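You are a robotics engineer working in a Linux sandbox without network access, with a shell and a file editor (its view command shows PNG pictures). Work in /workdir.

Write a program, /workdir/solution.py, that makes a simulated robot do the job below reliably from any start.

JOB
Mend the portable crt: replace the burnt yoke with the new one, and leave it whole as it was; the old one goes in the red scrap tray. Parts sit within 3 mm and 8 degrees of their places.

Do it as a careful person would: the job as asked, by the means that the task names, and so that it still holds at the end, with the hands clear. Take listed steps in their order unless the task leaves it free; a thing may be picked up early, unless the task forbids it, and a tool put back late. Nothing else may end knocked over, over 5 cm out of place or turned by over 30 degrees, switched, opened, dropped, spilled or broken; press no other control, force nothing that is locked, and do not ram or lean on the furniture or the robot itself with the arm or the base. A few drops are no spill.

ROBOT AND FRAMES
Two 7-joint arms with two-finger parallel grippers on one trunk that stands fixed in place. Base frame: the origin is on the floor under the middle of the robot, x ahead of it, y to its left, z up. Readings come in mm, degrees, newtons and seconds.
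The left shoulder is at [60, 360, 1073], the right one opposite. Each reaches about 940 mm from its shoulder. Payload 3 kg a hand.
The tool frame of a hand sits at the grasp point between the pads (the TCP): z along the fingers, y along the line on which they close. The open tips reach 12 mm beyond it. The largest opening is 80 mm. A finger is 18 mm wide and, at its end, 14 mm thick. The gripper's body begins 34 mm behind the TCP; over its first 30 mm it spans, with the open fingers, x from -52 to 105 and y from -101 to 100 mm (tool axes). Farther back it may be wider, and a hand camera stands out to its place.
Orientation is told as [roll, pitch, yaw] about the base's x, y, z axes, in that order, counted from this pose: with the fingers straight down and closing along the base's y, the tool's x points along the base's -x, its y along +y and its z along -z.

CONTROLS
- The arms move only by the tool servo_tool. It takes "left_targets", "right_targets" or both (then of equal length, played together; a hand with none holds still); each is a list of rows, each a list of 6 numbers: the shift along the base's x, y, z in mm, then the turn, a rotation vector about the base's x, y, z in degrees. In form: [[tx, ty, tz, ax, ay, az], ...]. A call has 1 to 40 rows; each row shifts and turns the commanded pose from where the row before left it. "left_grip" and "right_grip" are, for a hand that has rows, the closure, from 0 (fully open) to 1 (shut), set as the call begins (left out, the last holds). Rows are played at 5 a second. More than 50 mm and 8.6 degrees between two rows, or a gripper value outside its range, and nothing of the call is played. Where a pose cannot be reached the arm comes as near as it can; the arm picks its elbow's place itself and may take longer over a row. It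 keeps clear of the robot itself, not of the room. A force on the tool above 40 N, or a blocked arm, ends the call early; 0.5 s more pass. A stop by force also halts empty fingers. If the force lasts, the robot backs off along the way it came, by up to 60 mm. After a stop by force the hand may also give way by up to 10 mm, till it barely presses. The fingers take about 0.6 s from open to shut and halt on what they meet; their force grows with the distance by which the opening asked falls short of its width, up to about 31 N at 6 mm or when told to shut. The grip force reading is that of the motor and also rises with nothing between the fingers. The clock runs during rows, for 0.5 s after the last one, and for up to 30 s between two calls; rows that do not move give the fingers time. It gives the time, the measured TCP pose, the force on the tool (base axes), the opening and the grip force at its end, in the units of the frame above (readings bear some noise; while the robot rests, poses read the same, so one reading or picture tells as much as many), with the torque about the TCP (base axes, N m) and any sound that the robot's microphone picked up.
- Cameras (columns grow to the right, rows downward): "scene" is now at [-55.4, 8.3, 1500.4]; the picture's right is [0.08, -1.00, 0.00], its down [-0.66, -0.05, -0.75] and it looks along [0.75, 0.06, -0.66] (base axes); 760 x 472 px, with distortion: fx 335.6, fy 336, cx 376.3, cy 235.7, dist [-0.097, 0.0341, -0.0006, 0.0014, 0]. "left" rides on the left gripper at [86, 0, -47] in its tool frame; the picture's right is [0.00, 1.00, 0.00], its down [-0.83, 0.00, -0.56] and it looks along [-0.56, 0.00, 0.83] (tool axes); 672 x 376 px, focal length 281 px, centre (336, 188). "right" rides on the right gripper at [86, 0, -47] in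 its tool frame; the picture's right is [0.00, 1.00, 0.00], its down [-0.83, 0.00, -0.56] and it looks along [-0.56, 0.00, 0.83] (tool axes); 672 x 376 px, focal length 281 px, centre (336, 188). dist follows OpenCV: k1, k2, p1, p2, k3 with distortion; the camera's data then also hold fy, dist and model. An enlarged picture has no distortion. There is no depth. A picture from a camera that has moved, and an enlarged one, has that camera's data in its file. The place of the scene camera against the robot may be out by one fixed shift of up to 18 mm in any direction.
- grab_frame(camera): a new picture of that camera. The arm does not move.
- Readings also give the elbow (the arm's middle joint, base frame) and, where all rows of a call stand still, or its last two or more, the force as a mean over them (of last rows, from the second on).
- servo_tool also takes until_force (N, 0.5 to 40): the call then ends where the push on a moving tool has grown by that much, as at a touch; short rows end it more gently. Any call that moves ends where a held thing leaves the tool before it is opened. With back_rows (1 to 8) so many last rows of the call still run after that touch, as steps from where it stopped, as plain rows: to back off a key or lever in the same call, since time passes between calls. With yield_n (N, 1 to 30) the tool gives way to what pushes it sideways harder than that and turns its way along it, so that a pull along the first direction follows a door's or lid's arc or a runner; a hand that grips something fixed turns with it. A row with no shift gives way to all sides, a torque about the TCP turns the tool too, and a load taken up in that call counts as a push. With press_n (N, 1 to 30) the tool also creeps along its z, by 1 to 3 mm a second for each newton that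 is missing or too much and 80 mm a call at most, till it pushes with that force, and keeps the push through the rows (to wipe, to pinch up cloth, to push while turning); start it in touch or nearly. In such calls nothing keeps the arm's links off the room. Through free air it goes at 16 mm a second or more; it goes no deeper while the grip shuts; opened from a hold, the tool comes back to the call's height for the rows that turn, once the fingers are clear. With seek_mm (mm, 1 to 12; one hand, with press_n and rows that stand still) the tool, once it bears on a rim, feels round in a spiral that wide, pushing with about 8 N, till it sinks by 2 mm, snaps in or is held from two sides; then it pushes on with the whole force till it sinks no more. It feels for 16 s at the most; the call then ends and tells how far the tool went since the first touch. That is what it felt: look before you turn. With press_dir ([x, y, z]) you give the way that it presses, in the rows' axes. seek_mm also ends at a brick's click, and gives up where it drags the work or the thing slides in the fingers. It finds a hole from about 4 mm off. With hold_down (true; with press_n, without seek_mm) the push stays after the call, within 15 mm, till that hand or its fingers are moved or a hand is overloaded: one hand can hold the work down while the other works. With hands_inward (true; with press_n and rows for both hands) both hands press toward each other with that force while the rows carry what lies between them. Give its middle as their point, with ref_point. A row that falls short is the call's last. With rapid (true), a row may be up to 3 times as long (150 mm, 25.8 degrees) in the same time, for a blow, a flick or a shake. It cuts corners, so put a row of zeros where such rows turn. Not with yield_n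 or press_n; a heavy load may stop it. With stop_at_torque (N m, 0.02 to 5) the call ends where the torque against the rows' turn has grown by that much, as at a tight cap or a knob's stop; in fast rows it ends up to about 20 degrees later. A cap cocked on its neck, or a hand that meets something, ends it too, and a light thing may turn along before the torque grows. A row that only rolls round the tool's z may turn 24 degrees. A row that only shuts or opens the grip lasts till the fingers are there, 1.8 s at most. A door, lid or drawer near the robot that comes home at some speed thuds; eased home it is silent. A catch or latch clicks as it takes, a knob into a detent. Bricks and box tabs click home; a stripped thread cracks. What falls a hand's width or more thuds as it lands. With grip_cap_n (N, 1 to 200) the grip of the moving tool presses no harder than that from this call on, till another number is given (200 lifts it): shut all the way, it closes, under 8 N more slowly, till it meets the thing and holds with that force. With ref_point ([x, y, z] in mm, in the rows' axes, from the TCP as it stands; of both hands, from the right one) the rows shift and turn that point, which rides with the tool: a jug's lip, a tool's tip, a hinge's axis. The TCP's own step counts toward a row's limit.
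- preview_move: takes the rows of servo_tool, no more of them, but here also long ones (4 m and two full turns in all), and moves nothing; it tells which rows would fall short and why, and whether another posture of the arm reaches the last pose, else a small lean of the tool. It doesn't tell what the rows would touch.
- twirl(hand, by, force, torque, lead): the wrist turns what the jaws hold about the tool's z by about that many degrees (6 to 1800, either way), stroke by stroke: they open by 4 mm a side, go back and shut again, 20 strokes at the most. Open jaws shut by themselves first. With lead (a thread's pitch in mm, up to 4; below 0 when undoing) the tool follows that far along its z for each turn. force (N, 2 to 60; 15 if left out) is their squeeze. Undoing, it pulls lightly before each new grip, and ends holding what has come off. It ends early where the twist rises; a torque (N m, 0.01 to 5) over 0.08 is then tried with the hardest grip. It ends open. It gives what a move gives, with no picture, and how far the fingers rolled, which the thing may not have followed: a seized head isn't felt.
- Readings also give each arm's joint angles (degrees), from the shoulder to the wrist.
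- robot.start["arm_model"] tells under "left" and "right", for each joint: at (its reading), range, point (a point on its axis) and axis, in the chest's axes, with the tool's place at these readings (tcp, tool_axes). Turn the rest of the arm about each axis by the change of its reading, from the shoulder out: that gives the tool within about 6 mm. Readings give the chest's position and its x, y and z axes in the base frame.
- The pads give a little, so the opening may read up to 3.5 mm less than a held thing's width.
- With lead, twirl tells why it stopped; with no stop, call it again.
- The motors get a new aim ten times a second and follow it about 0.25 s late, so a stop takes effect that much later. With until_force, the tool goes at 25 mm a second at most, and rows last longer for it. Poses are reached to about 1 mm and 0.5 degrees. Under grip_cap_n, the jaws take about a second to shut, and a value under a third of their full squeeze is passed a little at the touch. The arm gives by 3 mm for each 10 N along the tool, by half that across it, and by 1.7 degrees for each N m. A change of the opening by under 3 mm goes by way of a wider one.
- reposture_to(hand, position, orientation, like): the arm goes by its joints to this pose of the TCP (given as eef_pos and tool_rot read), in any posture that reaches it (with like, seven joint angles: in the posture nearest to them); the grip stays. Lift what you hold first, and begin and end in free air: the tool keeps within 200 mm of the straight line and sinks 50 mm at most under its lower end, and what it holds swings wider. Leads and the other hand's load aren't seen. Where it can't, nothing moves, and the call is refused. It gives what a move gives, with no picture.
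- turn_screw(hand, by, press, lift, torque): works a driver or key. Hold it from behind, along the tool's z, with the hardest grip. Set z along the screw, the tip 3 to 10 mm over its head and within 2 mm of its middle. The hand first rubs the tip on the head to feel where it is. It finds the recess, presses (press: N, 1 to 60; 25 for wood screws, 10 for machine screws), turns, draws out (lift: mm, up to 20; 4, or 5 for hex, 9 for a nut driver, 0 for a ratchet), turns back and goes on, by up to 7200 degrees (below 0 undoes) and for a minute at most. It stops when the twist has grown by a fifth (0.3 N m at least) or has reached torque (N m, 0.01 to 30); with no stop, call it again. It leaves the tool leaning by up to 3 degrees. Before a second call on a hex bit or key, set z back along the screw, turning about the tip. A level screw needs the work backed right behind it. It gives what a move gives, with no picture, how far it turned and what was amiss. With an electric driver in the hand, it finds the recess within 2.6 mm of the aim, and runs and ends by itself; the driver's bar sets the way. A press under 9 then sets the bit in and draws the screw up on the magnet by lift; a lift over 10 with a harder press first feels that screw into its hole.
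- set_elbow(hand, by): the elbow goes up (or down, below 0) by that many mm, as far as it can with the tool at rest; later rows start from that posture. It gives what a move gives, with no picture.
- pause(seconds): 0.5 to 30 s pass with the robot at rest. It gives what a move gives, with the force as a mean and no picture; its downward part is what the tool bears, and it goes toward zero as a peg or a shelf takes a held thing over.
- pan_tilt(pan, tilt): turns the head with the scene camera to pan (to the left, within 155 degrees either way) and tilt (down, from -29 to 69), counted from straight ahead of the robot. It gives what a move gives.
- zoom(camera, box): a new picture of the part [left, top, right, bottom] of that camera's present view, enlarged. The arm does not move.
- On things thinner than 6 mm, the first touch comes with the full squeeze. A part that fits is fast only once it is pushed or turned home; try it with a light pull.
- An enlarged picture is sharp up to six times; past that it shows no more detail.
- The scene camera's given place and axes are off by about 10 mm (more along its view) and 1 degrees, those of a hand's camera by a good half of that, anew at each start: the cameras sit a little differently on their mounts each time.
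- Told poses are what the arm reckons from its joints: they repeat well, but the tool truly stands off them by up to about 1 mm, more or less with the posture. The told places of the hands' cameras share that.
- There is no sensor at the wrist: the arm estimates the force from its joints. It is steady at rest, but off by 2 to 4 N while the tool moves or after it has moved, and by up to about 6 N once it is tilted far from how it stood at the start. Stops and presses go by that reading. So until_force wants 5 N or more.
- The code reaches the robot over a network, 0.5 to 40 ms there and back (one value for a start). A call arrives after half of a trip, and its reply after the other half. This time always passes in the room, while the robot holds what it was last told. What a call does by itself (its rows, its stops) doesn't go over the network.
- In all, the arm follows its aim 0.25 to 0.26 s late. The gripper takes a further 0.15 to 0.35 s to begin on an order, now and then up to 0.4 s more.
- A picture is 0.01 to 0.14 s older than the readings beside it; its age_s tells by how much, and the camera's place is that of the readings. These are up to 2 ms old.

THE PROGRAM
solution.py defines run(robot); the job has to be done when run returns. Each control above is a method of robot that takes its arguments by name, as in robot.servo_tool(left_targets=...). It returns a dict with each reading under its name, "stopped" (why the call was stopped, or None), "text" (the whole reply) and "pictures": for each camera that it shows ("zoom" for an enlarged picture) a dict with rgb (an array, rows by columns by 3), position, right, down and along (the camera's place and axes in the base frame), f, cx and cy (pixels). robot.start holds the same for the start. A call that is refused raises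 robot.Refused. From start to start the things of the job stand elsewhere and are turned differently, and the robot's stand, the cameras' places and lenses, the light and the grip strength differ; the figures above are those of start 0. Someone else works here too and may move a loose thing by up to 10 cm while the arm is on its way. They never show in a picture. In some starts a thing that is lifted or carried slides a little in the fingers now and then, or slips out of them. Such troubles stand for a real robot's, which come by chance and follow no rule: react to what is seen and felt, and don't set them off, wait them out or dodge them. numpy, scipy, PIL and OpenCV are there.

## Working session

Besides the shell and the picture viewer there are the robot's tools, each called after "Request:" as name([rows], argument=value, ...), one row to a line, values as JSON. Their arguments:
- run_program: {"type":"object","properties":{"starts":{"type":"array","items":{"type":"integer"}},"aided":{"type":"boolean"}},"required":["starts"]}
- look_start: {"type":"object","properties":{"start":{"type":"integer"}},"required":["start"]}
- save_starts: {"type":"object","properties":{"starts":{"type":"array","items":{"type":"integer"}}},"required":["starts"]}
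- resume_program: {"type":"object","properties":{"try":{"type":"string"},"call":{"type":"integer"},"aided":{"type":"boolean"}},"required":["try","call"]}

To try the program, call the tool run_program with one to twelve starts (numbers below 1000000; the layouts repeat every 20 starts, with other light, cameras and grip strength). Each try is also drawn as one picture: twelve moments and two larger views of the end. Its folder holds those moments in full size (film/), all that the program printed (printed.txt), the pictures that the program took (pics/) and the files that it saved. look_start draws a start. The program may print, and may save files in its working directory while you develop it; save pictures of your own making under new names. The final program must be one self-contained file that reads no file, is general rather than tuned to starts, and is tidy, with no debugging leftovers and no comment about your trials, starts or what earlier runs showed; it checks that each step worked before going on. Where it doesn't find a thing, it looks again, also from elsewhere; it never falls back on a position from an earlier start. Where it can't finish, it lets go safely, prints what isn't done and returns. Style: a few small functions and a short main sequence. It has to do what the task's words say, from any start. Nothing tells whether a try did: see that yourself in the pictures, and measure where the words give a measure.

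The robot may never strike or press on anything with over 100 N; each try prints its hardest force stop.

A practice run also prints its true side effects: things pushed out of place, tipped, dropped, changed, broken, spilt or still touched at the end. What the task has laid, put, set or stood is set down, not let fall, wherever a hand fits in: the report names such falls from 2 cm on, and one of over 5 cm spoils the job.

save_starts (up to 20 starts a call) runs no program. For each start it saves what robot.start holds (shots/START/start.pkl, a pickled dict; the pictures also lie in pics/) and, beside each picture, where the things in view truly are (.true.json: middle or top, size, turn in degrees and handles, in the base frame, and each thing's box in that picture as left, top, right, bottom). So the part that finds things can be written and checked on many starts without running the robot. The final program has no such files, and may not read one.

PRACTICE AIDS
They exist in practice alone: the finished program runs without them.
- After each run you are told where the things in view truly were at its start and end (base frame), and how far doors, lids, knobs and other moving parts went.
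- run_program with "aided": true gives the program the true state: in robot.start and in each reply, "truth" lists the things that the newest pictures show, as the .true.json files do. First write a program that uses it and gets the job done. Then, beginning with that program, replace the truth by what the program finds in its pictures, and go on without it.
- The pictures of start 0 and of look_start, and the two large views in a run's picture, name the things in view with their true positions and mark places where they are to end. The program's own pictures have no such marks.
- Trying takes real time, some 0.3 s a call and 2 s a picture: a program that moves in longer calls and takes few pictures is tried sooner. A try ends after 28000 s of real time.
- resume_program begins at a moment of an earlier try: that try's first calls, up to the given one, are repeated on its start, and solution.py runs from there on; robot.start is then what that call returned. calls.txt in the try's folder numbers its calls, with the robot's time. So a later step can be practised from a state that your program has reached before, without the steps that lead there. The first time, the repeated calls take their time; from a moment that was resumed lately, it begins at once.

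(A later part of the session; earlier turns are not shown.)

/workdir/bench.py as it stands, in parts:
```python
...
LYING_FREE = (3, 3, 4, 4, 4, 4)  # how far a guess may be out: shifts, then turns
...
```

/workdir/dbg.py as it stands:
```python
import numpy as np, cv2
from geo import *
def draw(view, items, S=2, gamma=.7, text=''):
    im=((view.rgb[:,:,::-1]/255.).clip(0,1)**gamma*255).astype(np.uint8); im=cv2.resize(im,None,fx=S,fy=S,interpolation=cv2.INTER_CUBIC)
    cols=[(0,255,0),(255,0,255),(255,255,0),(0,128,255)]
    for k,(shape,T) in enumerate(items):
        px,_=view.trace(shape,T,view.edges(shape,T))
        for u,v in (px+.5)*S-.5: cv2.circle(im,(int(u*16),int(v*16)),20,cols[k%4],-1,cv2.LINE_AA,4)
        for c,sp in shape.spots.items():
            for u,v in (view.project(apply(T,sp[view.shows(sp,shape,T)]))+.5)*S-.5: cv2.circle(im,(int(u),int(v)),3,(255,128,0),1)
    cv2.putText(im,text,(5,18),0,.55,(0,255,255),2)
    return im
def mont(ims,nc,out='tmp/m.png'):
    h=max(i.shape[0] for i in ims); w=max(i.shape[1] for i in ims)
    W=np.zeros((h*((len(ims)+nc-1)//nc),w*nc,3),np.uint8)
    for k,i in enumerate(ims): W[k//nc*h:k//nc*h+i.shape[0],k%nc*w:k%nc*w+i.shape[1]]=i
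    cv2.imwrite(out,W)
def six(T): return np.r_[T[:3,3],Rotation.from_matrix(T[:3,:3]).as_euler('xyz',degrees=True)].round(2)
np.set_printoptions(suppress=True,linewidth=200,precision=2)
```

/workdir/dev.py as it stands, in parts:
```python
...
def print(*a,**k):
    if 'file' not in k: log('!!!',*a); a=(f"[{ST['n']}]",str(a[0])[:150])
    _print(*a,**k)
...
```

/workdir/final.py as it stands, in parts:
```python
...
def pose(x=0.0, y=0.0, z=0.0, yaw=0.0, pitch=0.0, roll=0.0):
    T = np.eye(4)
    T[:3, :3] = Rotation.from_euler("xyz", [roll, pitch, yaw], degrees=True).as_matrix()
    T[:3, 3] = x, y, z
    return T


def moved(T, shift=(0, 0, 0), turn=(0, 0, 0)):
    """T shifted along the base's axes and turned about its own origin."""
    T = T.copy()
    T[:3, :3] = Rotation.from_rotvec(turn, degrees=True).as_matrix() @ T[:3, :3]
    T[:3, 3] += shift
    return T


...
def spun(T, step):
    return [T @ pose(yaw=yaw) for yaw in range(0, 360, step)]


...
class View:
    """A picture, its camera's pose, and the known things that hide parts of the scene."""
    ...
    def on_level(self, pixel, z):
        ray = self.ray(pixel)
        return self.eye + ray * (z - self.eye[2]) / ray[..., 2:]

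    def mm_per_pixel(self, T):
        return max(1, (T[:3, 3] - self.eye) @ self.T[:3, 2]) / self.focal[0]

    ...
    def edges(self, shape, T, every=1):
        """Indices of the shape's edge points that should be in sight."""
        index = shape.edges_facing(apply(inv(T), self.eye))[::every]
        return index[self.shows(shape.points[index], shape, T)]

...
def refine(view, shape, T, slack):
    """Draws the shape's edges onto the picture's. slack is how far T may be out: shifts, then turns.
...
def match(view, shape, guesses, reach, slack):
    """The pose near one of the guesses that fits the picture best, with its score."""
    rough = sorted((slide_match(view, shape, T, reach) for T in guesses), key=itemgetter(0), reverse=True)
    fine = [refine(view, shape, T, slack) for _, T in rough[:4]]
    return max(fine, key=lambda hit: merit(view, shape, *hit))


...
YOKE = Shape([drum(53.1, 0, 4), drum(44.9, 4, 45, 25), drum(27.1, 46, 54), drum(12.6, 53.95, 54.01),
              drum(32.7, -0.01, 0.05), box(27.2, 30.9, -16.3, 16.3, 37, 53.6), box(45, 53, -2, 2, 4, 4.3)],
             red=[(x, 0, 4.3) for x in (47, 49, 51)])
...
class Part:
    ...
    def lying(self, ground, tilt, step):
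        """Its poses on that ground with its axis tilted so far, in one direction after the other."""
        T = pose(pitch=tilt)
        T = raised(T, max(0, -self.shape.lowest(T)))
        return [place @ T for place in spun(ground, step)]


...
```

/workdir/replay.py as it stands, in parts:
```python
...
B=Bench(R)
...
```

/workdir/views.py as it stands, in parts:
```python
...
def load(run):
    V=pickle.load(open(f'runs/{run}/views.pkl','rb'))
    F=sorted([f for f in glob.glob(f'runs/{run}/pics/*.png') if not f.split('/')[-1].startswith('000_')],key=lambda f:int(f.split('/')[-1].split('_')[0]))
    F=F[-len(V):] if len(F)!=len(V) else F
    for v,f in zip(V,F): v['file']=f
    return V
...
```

View /workdir/tmp/m.png

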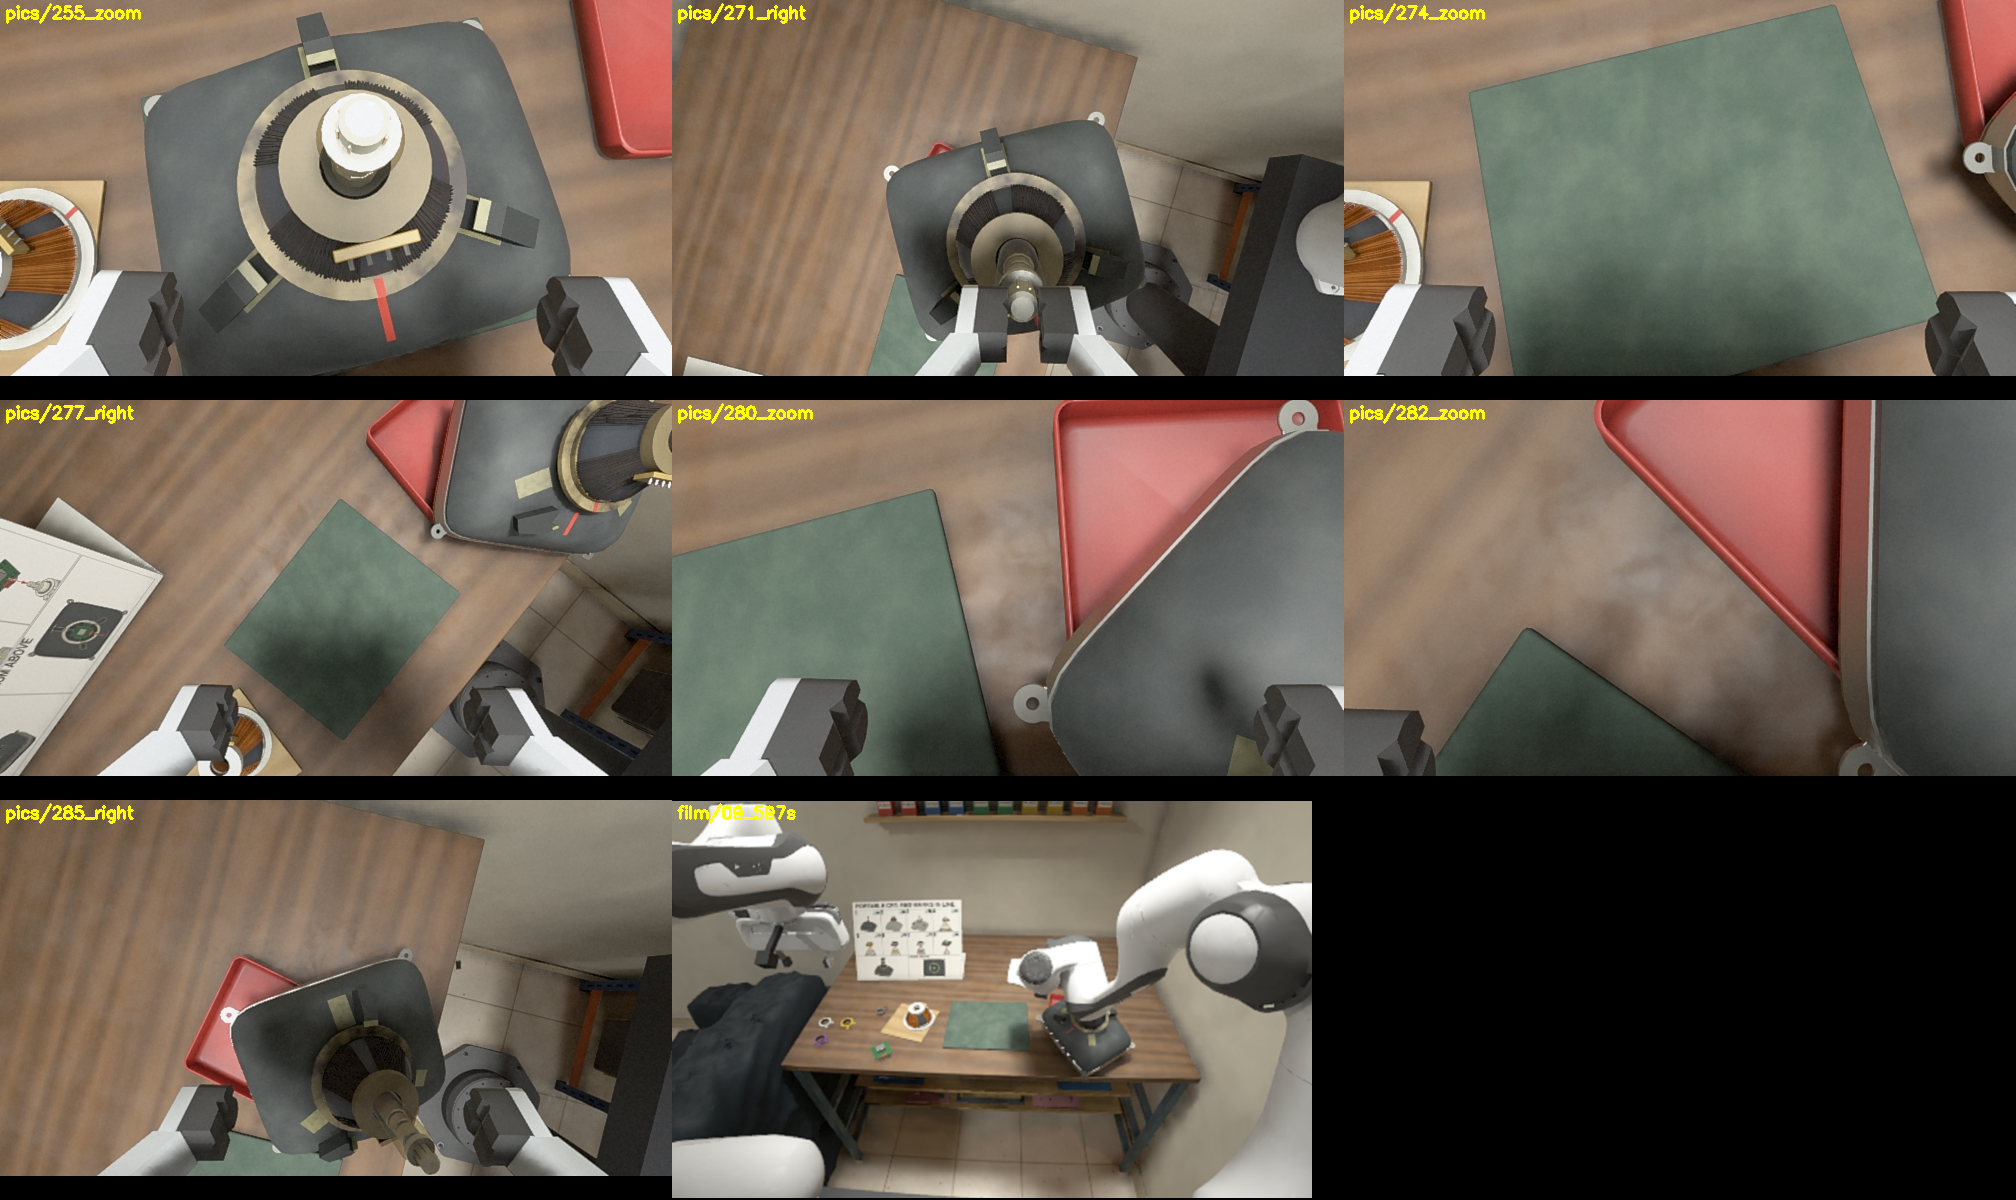

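```bash
cd /workdir; cat > pv.py <<'E'
# pv.py RUN ncols a b [kind] : montage of an unaided run's pictures numbered a..b
import cv2,json,sys,glob,os,numpy as np
from dbg import *
run,nc,a,b=sys.argv[1],*map(int,sys.argv[2:5]); ims=[]
sc=float(sys.argv[5]) if len(sys.argv)>5 else 1
for f in sorted(glob.glob(f'runs/{run}/pics/*.png')):
    n=int(os.path.basename(f).split('_')[0])
    if a<=n<=b:
        im=cv2.imread(f); im=((im/255)**.75*255).astype(np.uint8); im=cv2.resize(im,None,fx=sc,fy=sc,interpolation=cv2.INTER_AREA); j=json.load(open(f[:-3]+'json'))
        cv2.putText(im,f"{n} {np.round(j['position']).astype(int)}",(5,18),0,.55,(0,255,255),2); ims.append(im)
mont(ims,nc)
E
ls runs/023_start112/pics | grep png | tr '\n' ' ' | sed 's/.png//g'; python3 pv.py 023_start112 4 135 260 0.7
```

```text
000_left 000_right 000_scene 002_zoom 008_zoom 013_left 016_zoom 020_zoom 022_zoom 028_zoom 030_zoom 037_left 040_left 043_zoom 050_left 054_zoom 078_zoom 084_left 087_zoom 108_zoom 114_left 118_zoom 138_zoom 144_left 147_zoom 166_left 169_left 172_zoom 177_left 181_zoom 200_zoom 204_zoom 205_zoom 217_zoom 218_zoom 220_zoom 221_zoom 233_zoom 234_zoom 239_zoom 240_zoom 252_zoom 253_zoom 258_right 261_zoom 281_zoom 284_right 291_left 294_zoom 308_zoom 309_zoom 319_zoom 320_zoom 322_zoom 323_zoom 338_zoom 339_zoom 341_zoom 342_zoom 354_zoom 355_zoom 360_zoom 361_zoom 374_zoom 375_zoom 382_left 386_zoom 397_zoom 398_zoom 406_zoom 407_zoom 413_left 416_zoom 432_left 436_zoom 450_left 453_zoom 465_zoom 466_zoom 475_zoom 476_zoom 481_left 485_zoom 496_zoom 497_zoom 506_zoom 507_zoom 513_left 516_zoom 527_zoom 528_zoom 537_zoom 538_zoom 544_left 547_zoom 549_left 551_zoom 562_zoom 563_zoom 573_zoom 574_zoom 
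```

View /workdir/tmp/m.png

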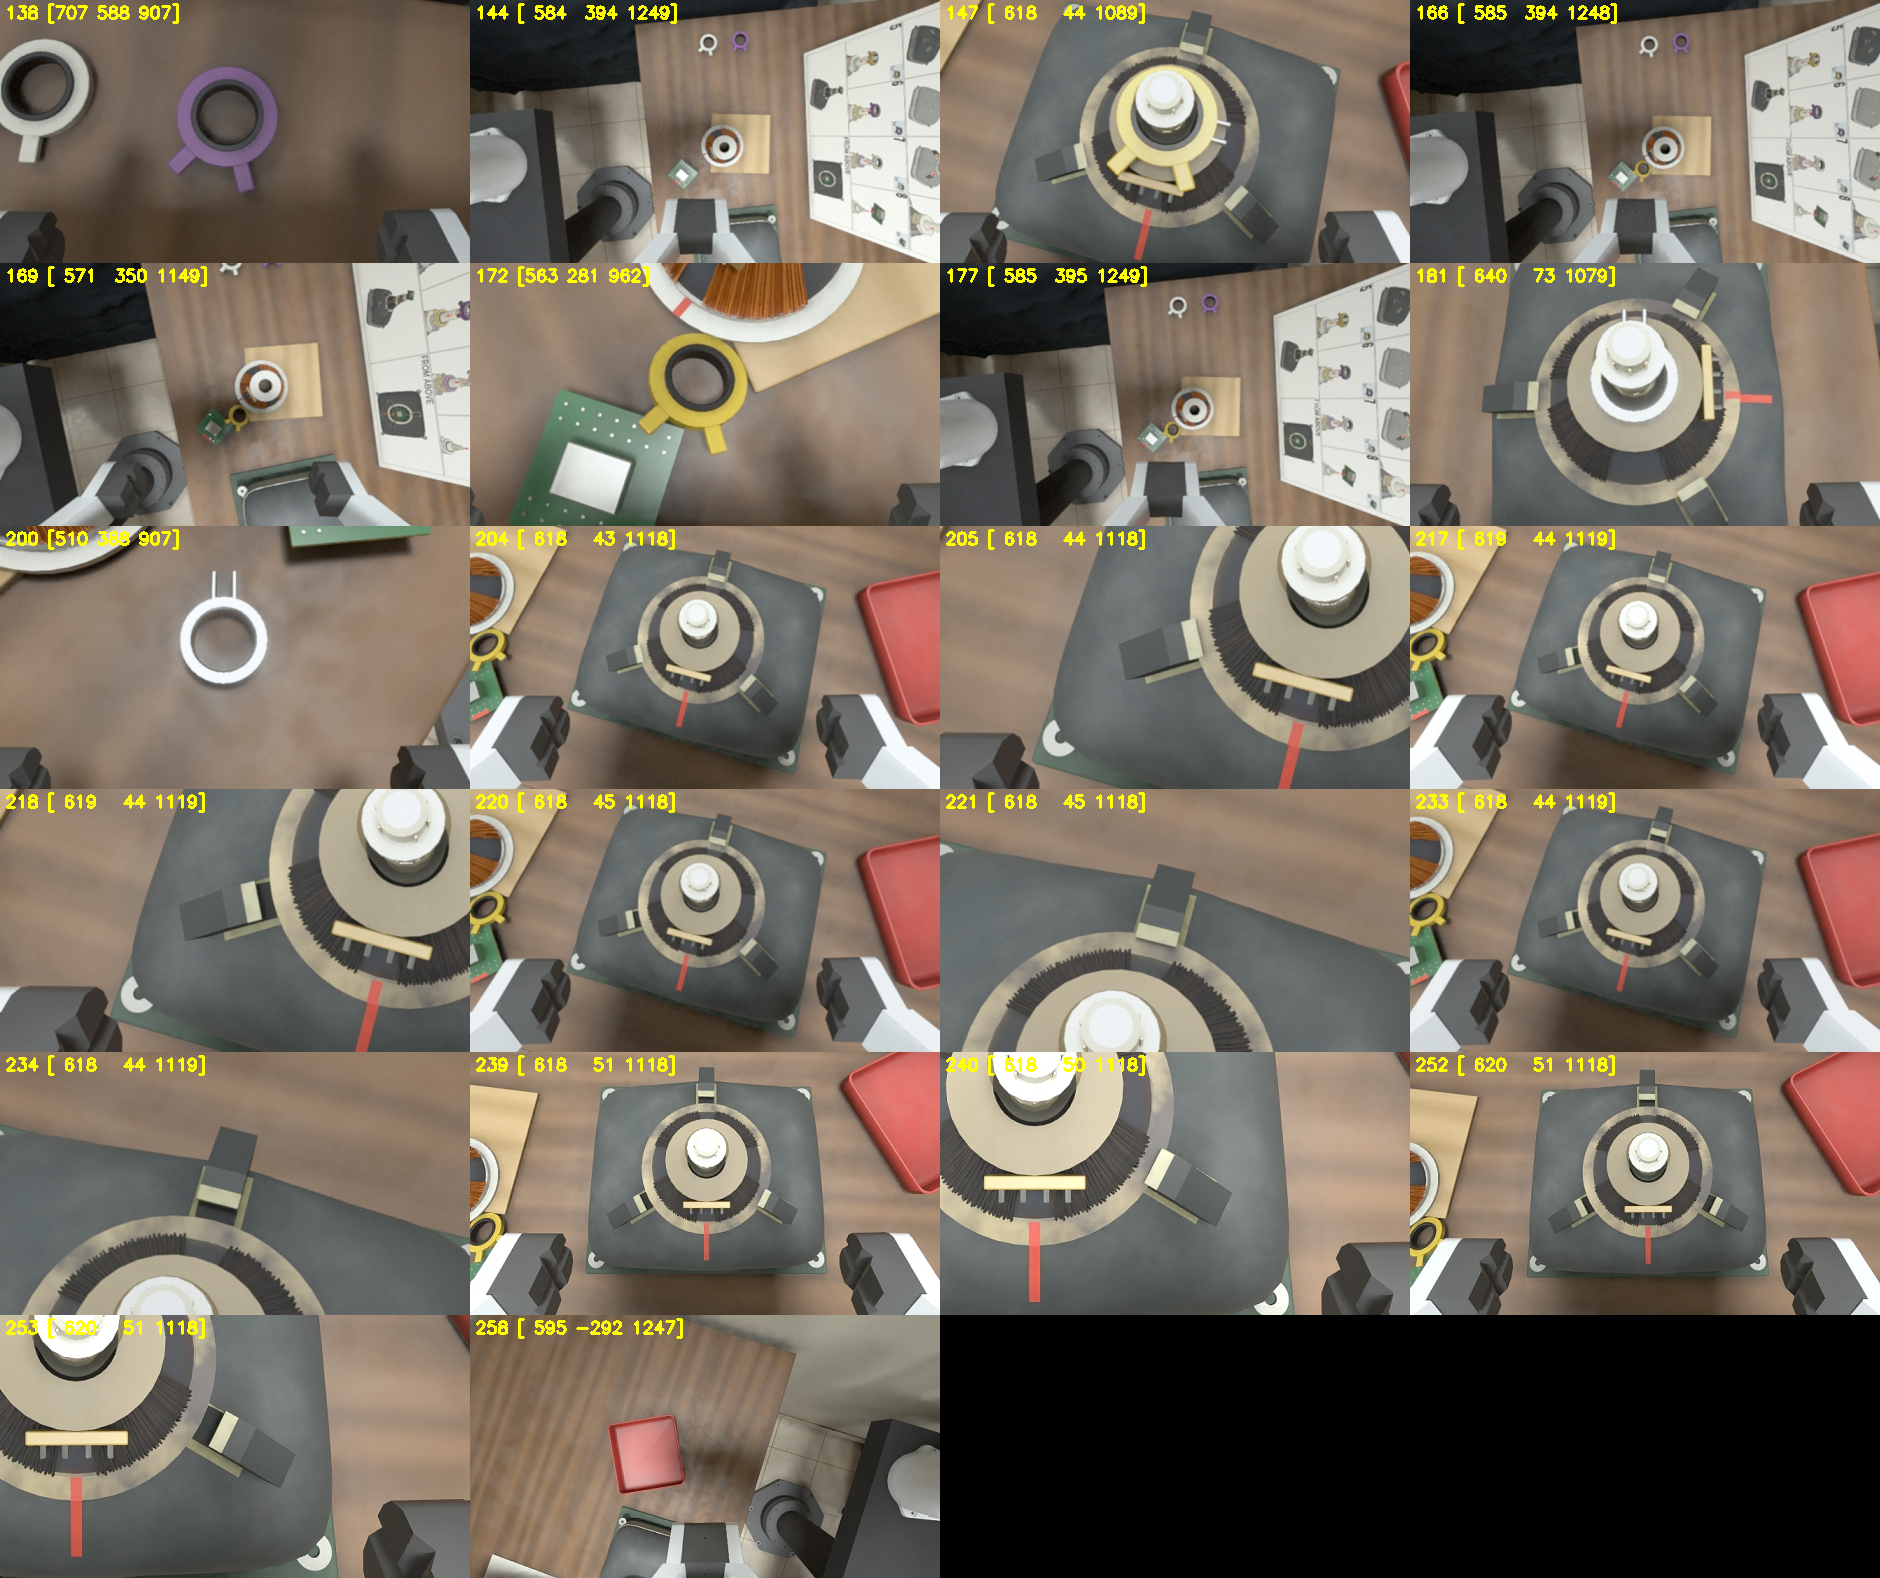

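```bash
cd /workdir && python3 pv.py 023_start112 4 413 466 0.7
```

```text
(no output)
```

View /workdir/tmp/m.png

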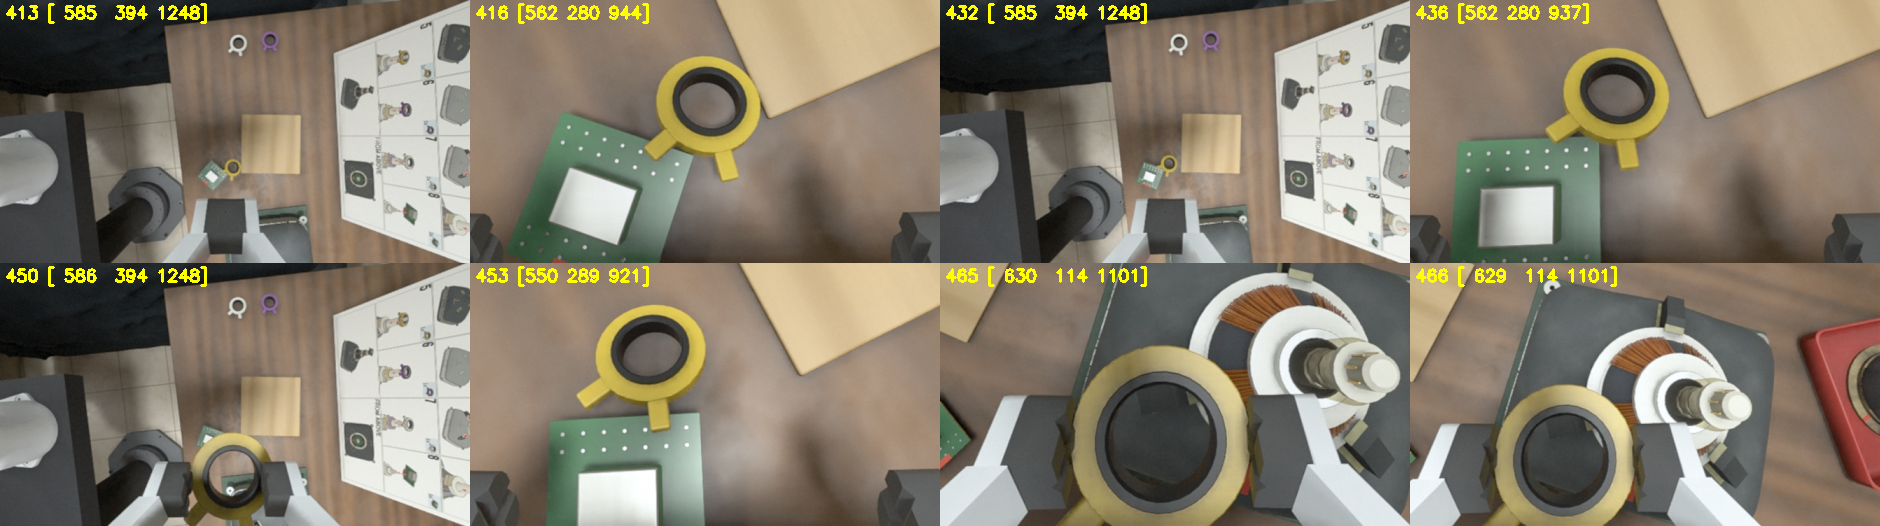

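```bash
cd /workdir && python3 pv.py 023_start114 4 296 380 0.7
```

```text
(no output)
```

View /workdir/tmp/m.png

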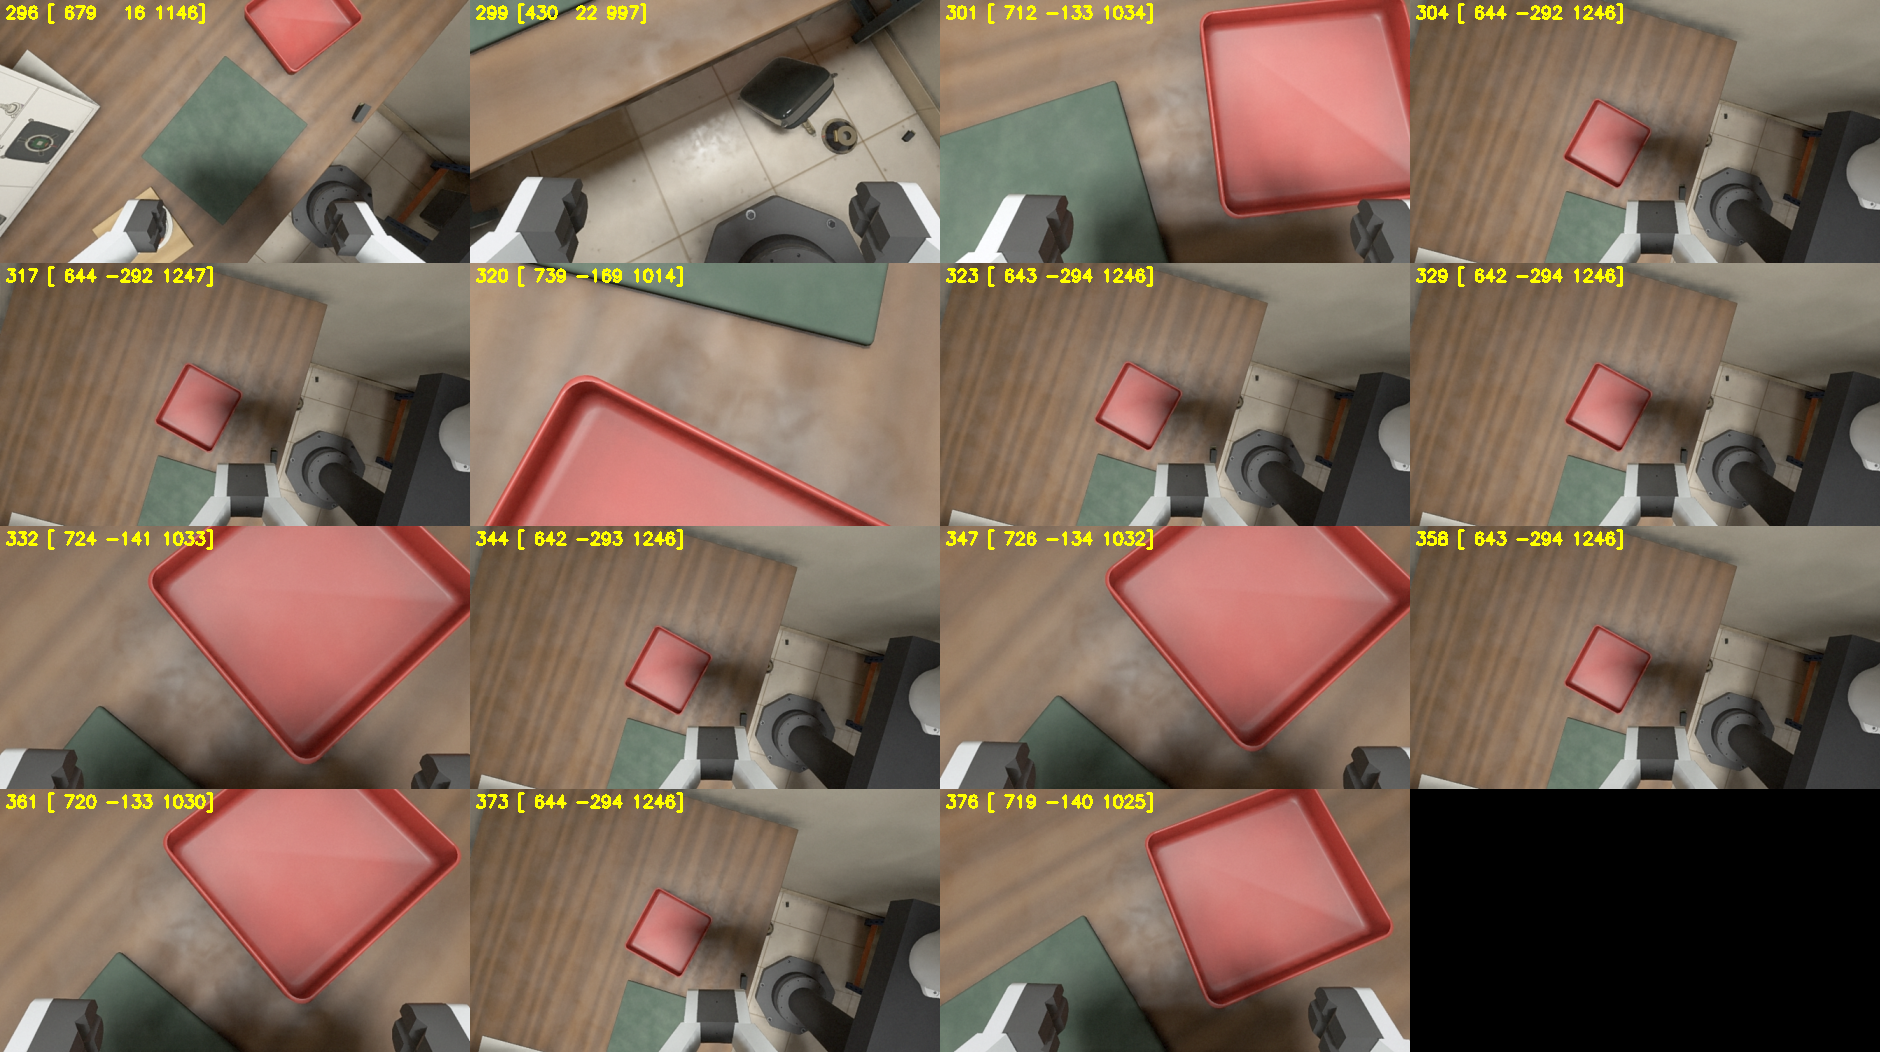

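```bash
cd /workdir && cat views.py replay.py; python3 - <<'E'
import glob,re,collections,numpy as np
S=collections.defaultdict(list)
for f in glob.glob('runs/0[12]*/log.txt'):
    if int(f[5:8])<16: continue
    prev=''
    for l in open(f):
        m=re.search(r'see (.*) (True|False) score ([\d.]+).*ERR \[(.*?)\]',l)
        if m and 'inspect' in prev:
            e=np.linalg.norm([float(x) for x in m[4].split()])
            S[m[1],'true' if e<4 else 'false' if e>40 else 'mid'].append(float(m[3]))
        if ' see ' not in l: prev=l
        else: prev=''
for k in sorted(S): print(k,len(S[k]),np.percentile(S[k],[0,5,25,50,75,95,100]).round(2))
E
```

```text
import pickle,glob,cv2,numpy as np
from bench import *
def load(run):
    V=pickle.load(open(f'runs/{run}/views.pkl','rb'))
    F=sorted([f for f in glob.glob(f'runs/{run}/pics/*.png') if not f.split('/')[-1].startswith('000_')],key=lambda f:int(f.split('/')[-1].split('_')[0]))
    F=F[-len(V):] if len(F)!=len(V) else F
    for v,f in zip(V,F): v['file']=f
    return V
def view(v,blockers=True):
    p=dict(v['pic']); p['rgb']=cv2.imread(v['file'])[:,:,::-1]
    return View(p,v['mount'],[(Shape(fingers(v['gap'])),v['H'])] if blockers else [])
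def at(V,n): return next(v for v in V if v['n']==n)
# offline re-run of the looks of a run: python3 replay.py RUN [tag...]
import sys,time
from views import *
from dbg import *
class R: start=pickle.load(open('shots/13/start.pkl','rb'))
B=Bench(R)
def setup(v):
    b=B; b.hand=getattr(b,v['side']); b.hand.T=v['H']; b.hand.gap=v['gap']; b.hand.part=None
    for p in b.parts: p.T=None
    b.tube=v['tube']
    if b.tube is not None: b.table=v.get('table',b.tube[2,3]); b.set_tube(b.tube)
    for p in b.parts:
        p.T=v['parts'][p.name]
        if p.T is not None and v['gap']<60 and norm(p.T[:2,3]-v['H'][:2,3])<8 and v['H'][2,3]-p.T[2,3]<70: b.hand.part=p; b.hand.grip=inv(p.T)@v['H']
    def vw(*a): b.last=view(v); return b.last
    b.hand.view=vw; b.travel=lambda *a:None
    return b
def true_pose(v,name,near):
    key={'clamp':'neck clamp'}.get(name,name.replace(' ring',' magnet ring')); key='yoke wedge' if 'wedge' in name else key
    L=[t for t in v['truth'] or [] if t['name']==key]
    if not L: return None
    t=min(L,key=lambda t:norm(t['centre']-near[:3,3]))
    if 'wedge' in name: return pose(*t['centre'],t['yaw'])
    return pose(*t['centre'],t['yaw']-90)@(pose(-4,0,-5) if 'ring' in name else pose(0,-5.5,-5) if 'clamp' in name else pose(z=-27) if 'yoke' in name else pose(z=-14.5))
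def looked_at(b,v):
    w=view(v); c=np.array(w.rgb.shape[1::-1])/2
    P=[p for p in b.parts if p.T is not None and (('wedge' in p.name)==('wedge' in v['tag'][-1]))]
    if 'wedge' in v['tag'][-1]: return min(P,key=lambda p:norm(w.project(p.T[:3,3])-c))
    return min(P,key=lambda p:norm(p.T[:3,3]+(0,0,p.hold+70)-v['H'][:3,3]))
if __name__=='__main__':
  ims=[]
  for run in sys.argv[1].split(','):
    for v in load(run):
        tag=v['tag'][-1]
        if v['tube'] is None: continue
        b=setup(v); t=time.time()
        try:
          if tag=='measure_tube' and ('tube' in sys.argv or 'wedge' in sys.argv and 'wedge' in v['tag'][0]):
            b.measure_tube(); tube=b.tube
            if 'tube' in sys.argv: print(v['n'],v['tag'][0],v['side'],'%.2f'%refine(b.last,TUBE,tube,[.01]*6)[0],six(tube@pose(z=222)),(tube@pose(z=113))[:2,3],'%.1fs'%(time.time()-t))
          elif 'wedge' in tag and 'wedge' in sys.argv:
            p=looked_at(b,v); b.tube=tube; b.measure_wedge(p); print(v['n'],p.name,'%.2f'%refine(b.last,WEDGE,p.T,[.01]*6)[0],six(inv(b.home(p))@p.T),p.T[:3,3],true_pose(v,p.name,p.T)[:3,3] if v['truth'] else ''); ims.append(draw(b.last,[(WEDGE,p.T)],1)[60:-60,200:-200])
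          elif tag=='inspect' and 'inspect' in sys.argv:
            p=looked_at(b,v); T=b.inspect(p,p.T); G=true_pose(v,p.name,p.T)
            print(v['n'],p.name,None if T is None else ('%.2f'%refine(b.last,p.shape,T,[.01]*6)[0],six(T) if G is None else six(inv(G)@T)),'%.1fs'%(time.time()-t))
        except Mishap as m: print(v['n'],m)
  if ims: mont(ims[:24],6)
('burnt yoke', 'false') 30 [0.04 0.05 0.08 0.11 0.13 0.47 0.63]
('burnt yoke', 'true') 72 [0.3  0.58 0.61 0.63 0.66 0.69 0.71]
('clamp', 'false') 8 [0.22 0.22 0.24 0.27 0.38 0.54 0.6 ]
('clamp', 'mid') 1 [0.82 0.82 0.82 0.82 0.82 0.82 0.82]
('clamp', 'true') 139 [0.78 0.89 0.94 0.96 0.97 0.98 0.99]
('new yoke', 'false') 41 [0.02 0.06 0.11 0.63 0.67 0.68 0.72]
('new yoke', 'mid') 1 [0.13 0.13 0.13 0.13 0.13 0.13 0.13]
('new yoke', 'true') 228 [0.51 0.55 0.58 0.6  0.62 0.67 0.69]
('purple ring', 'false') 4 [0.13 0.23 0.61 0.83 0.9  0.91 0.91]
('purple ring', 'mid') 14 [0.27 0.39 0.78 0.8  0.87 0.91 0.94]
('purple ring', 'true') 133 [0.71 0.76 0.81 0.84 0.86 0.87 0.89]
('socket board', 'false') 35 [0.07 0.25 0.36 0.39 0.42 0.45 0.46]
('socket board', 'mid') 35 [0.21 0.73 0.8  0.82 0.9  0.92 0.94]
('socket board', 'true') 243 [0.69 0.74 0.79 0.84 0.87 0.91 0.94]
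('white ring', 'false') 3 [0.07 0.07 0.08 0.08 0.45 0.75 0.82]
('white ring', 'mid') 7 [0.87 0.89 0.94 0.95 0.95 0.96 0.96]
('white ring', 'true') 129 [0.79 0.82 0.89 0.94 0.95 0.96 0.97]
('yellow ring', 'false') 10 [0.05 0.1  0.19 0.25 0.44 0.74 0.74]
('yellow ring', 'mid') 1 [0.25 0.25 0.25 0.25 0.25 0.25 0.25]
('yellow ring', 'true') 144 [0.74 0.77 0.81 0.87 0.93 0.95 0.96]
```

```bash
cd /workdir && cat > tmp/ph.py <<'E'
import sys; sys.path.insert(0,'.')
import json
from replay import *
def uv(run,n):
    f=glob.glob(f'runs/{run}/pics/{n:03d}_*.png')[0]; j=json.load(open(f[:-3]+'json')); j['rgb']=cv2.imread(f)[:,:,::-1]; return View(j)
if __name__=='__main__':
  ims=[]
  for n in (301,320,332,347,361,376,274,255):
    w=uv('023_start114',n); best=None
    for tilt in (0,25,50,115,180):
      for z in ((740,770) if n not in(274,255) else (857,)):
        c=w.on_level((336,188),z+22)
        s,T=match(w,YOKE,B.burnt.lying(pose(c[0],c[1],z),tilt,30),25,LYING_FREE)
        s,T=match(w,YOKE,spun(T,6),3,LYING_FREE)
        if best is None or s>best[0]: best=s,T
    s,T=best
    ch=[refine(w,YOKE,moved(T,(x,y,0)),[.01]*6)[0] for x,y in ((5,0),(-5,0),(0,5),(0,-5))]
    print(n,round(s,2),six(T),np.round(ch,2),len(w.edges(YOKE,T)),w.mm_per_pixel(T))
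    ims.append(draw(w,[(YOKE,T)],1,text=f'{n} {s:.2f}'))
  mont(ims,3)
E
python3 tmp/ph.py
```

```text
301 0.14 [ 753.98 -136.88  737.58   -1.48   -3.94 -102.92] [0.04 0.03 0.02 0.02] 664 0.6022123300570662
320 0.55 [ 710.09 -106.11  818.09 -161.08  -71.26 -110.38] [0.45 0.37 0.03 0.03] 467 0.25453749436614576
332 0.11 [ 743.79 -189.15  816.31  118.31    6.22   85.96] [0.05 0.04 0.04 0.04] 510 0.37911064015175333
347 0.24 [ 724.5  -154.07  781.78 -118.11   73.33  -36.65] [0.14 0.13 0.11 0.11] 599 0.4492023364038507
361 0.11 [ 741.6  -187.37  818.33 -125.23   39.7  -119.03] [0.04 0.04 0.03 0.03] 496 0.42562147078187135
376 0.12 [ 751.81 -193.12  792.67 -118.94   30.32 -110.8 ] [0.04 0.04 0.03 0.05] 543 0.5595920725819952
274 0.09 [693.54  71.81 905.19 120.34 -31.37 109.61] [0.06 0.05 0.04 0.04] 548 0.37486356934602316
255 0.62 [688.89  43.58 857.42   0.57  -0.   179.24] [0.08 0.08 0.13 0.1 ] 589 0.4718743672091105
```

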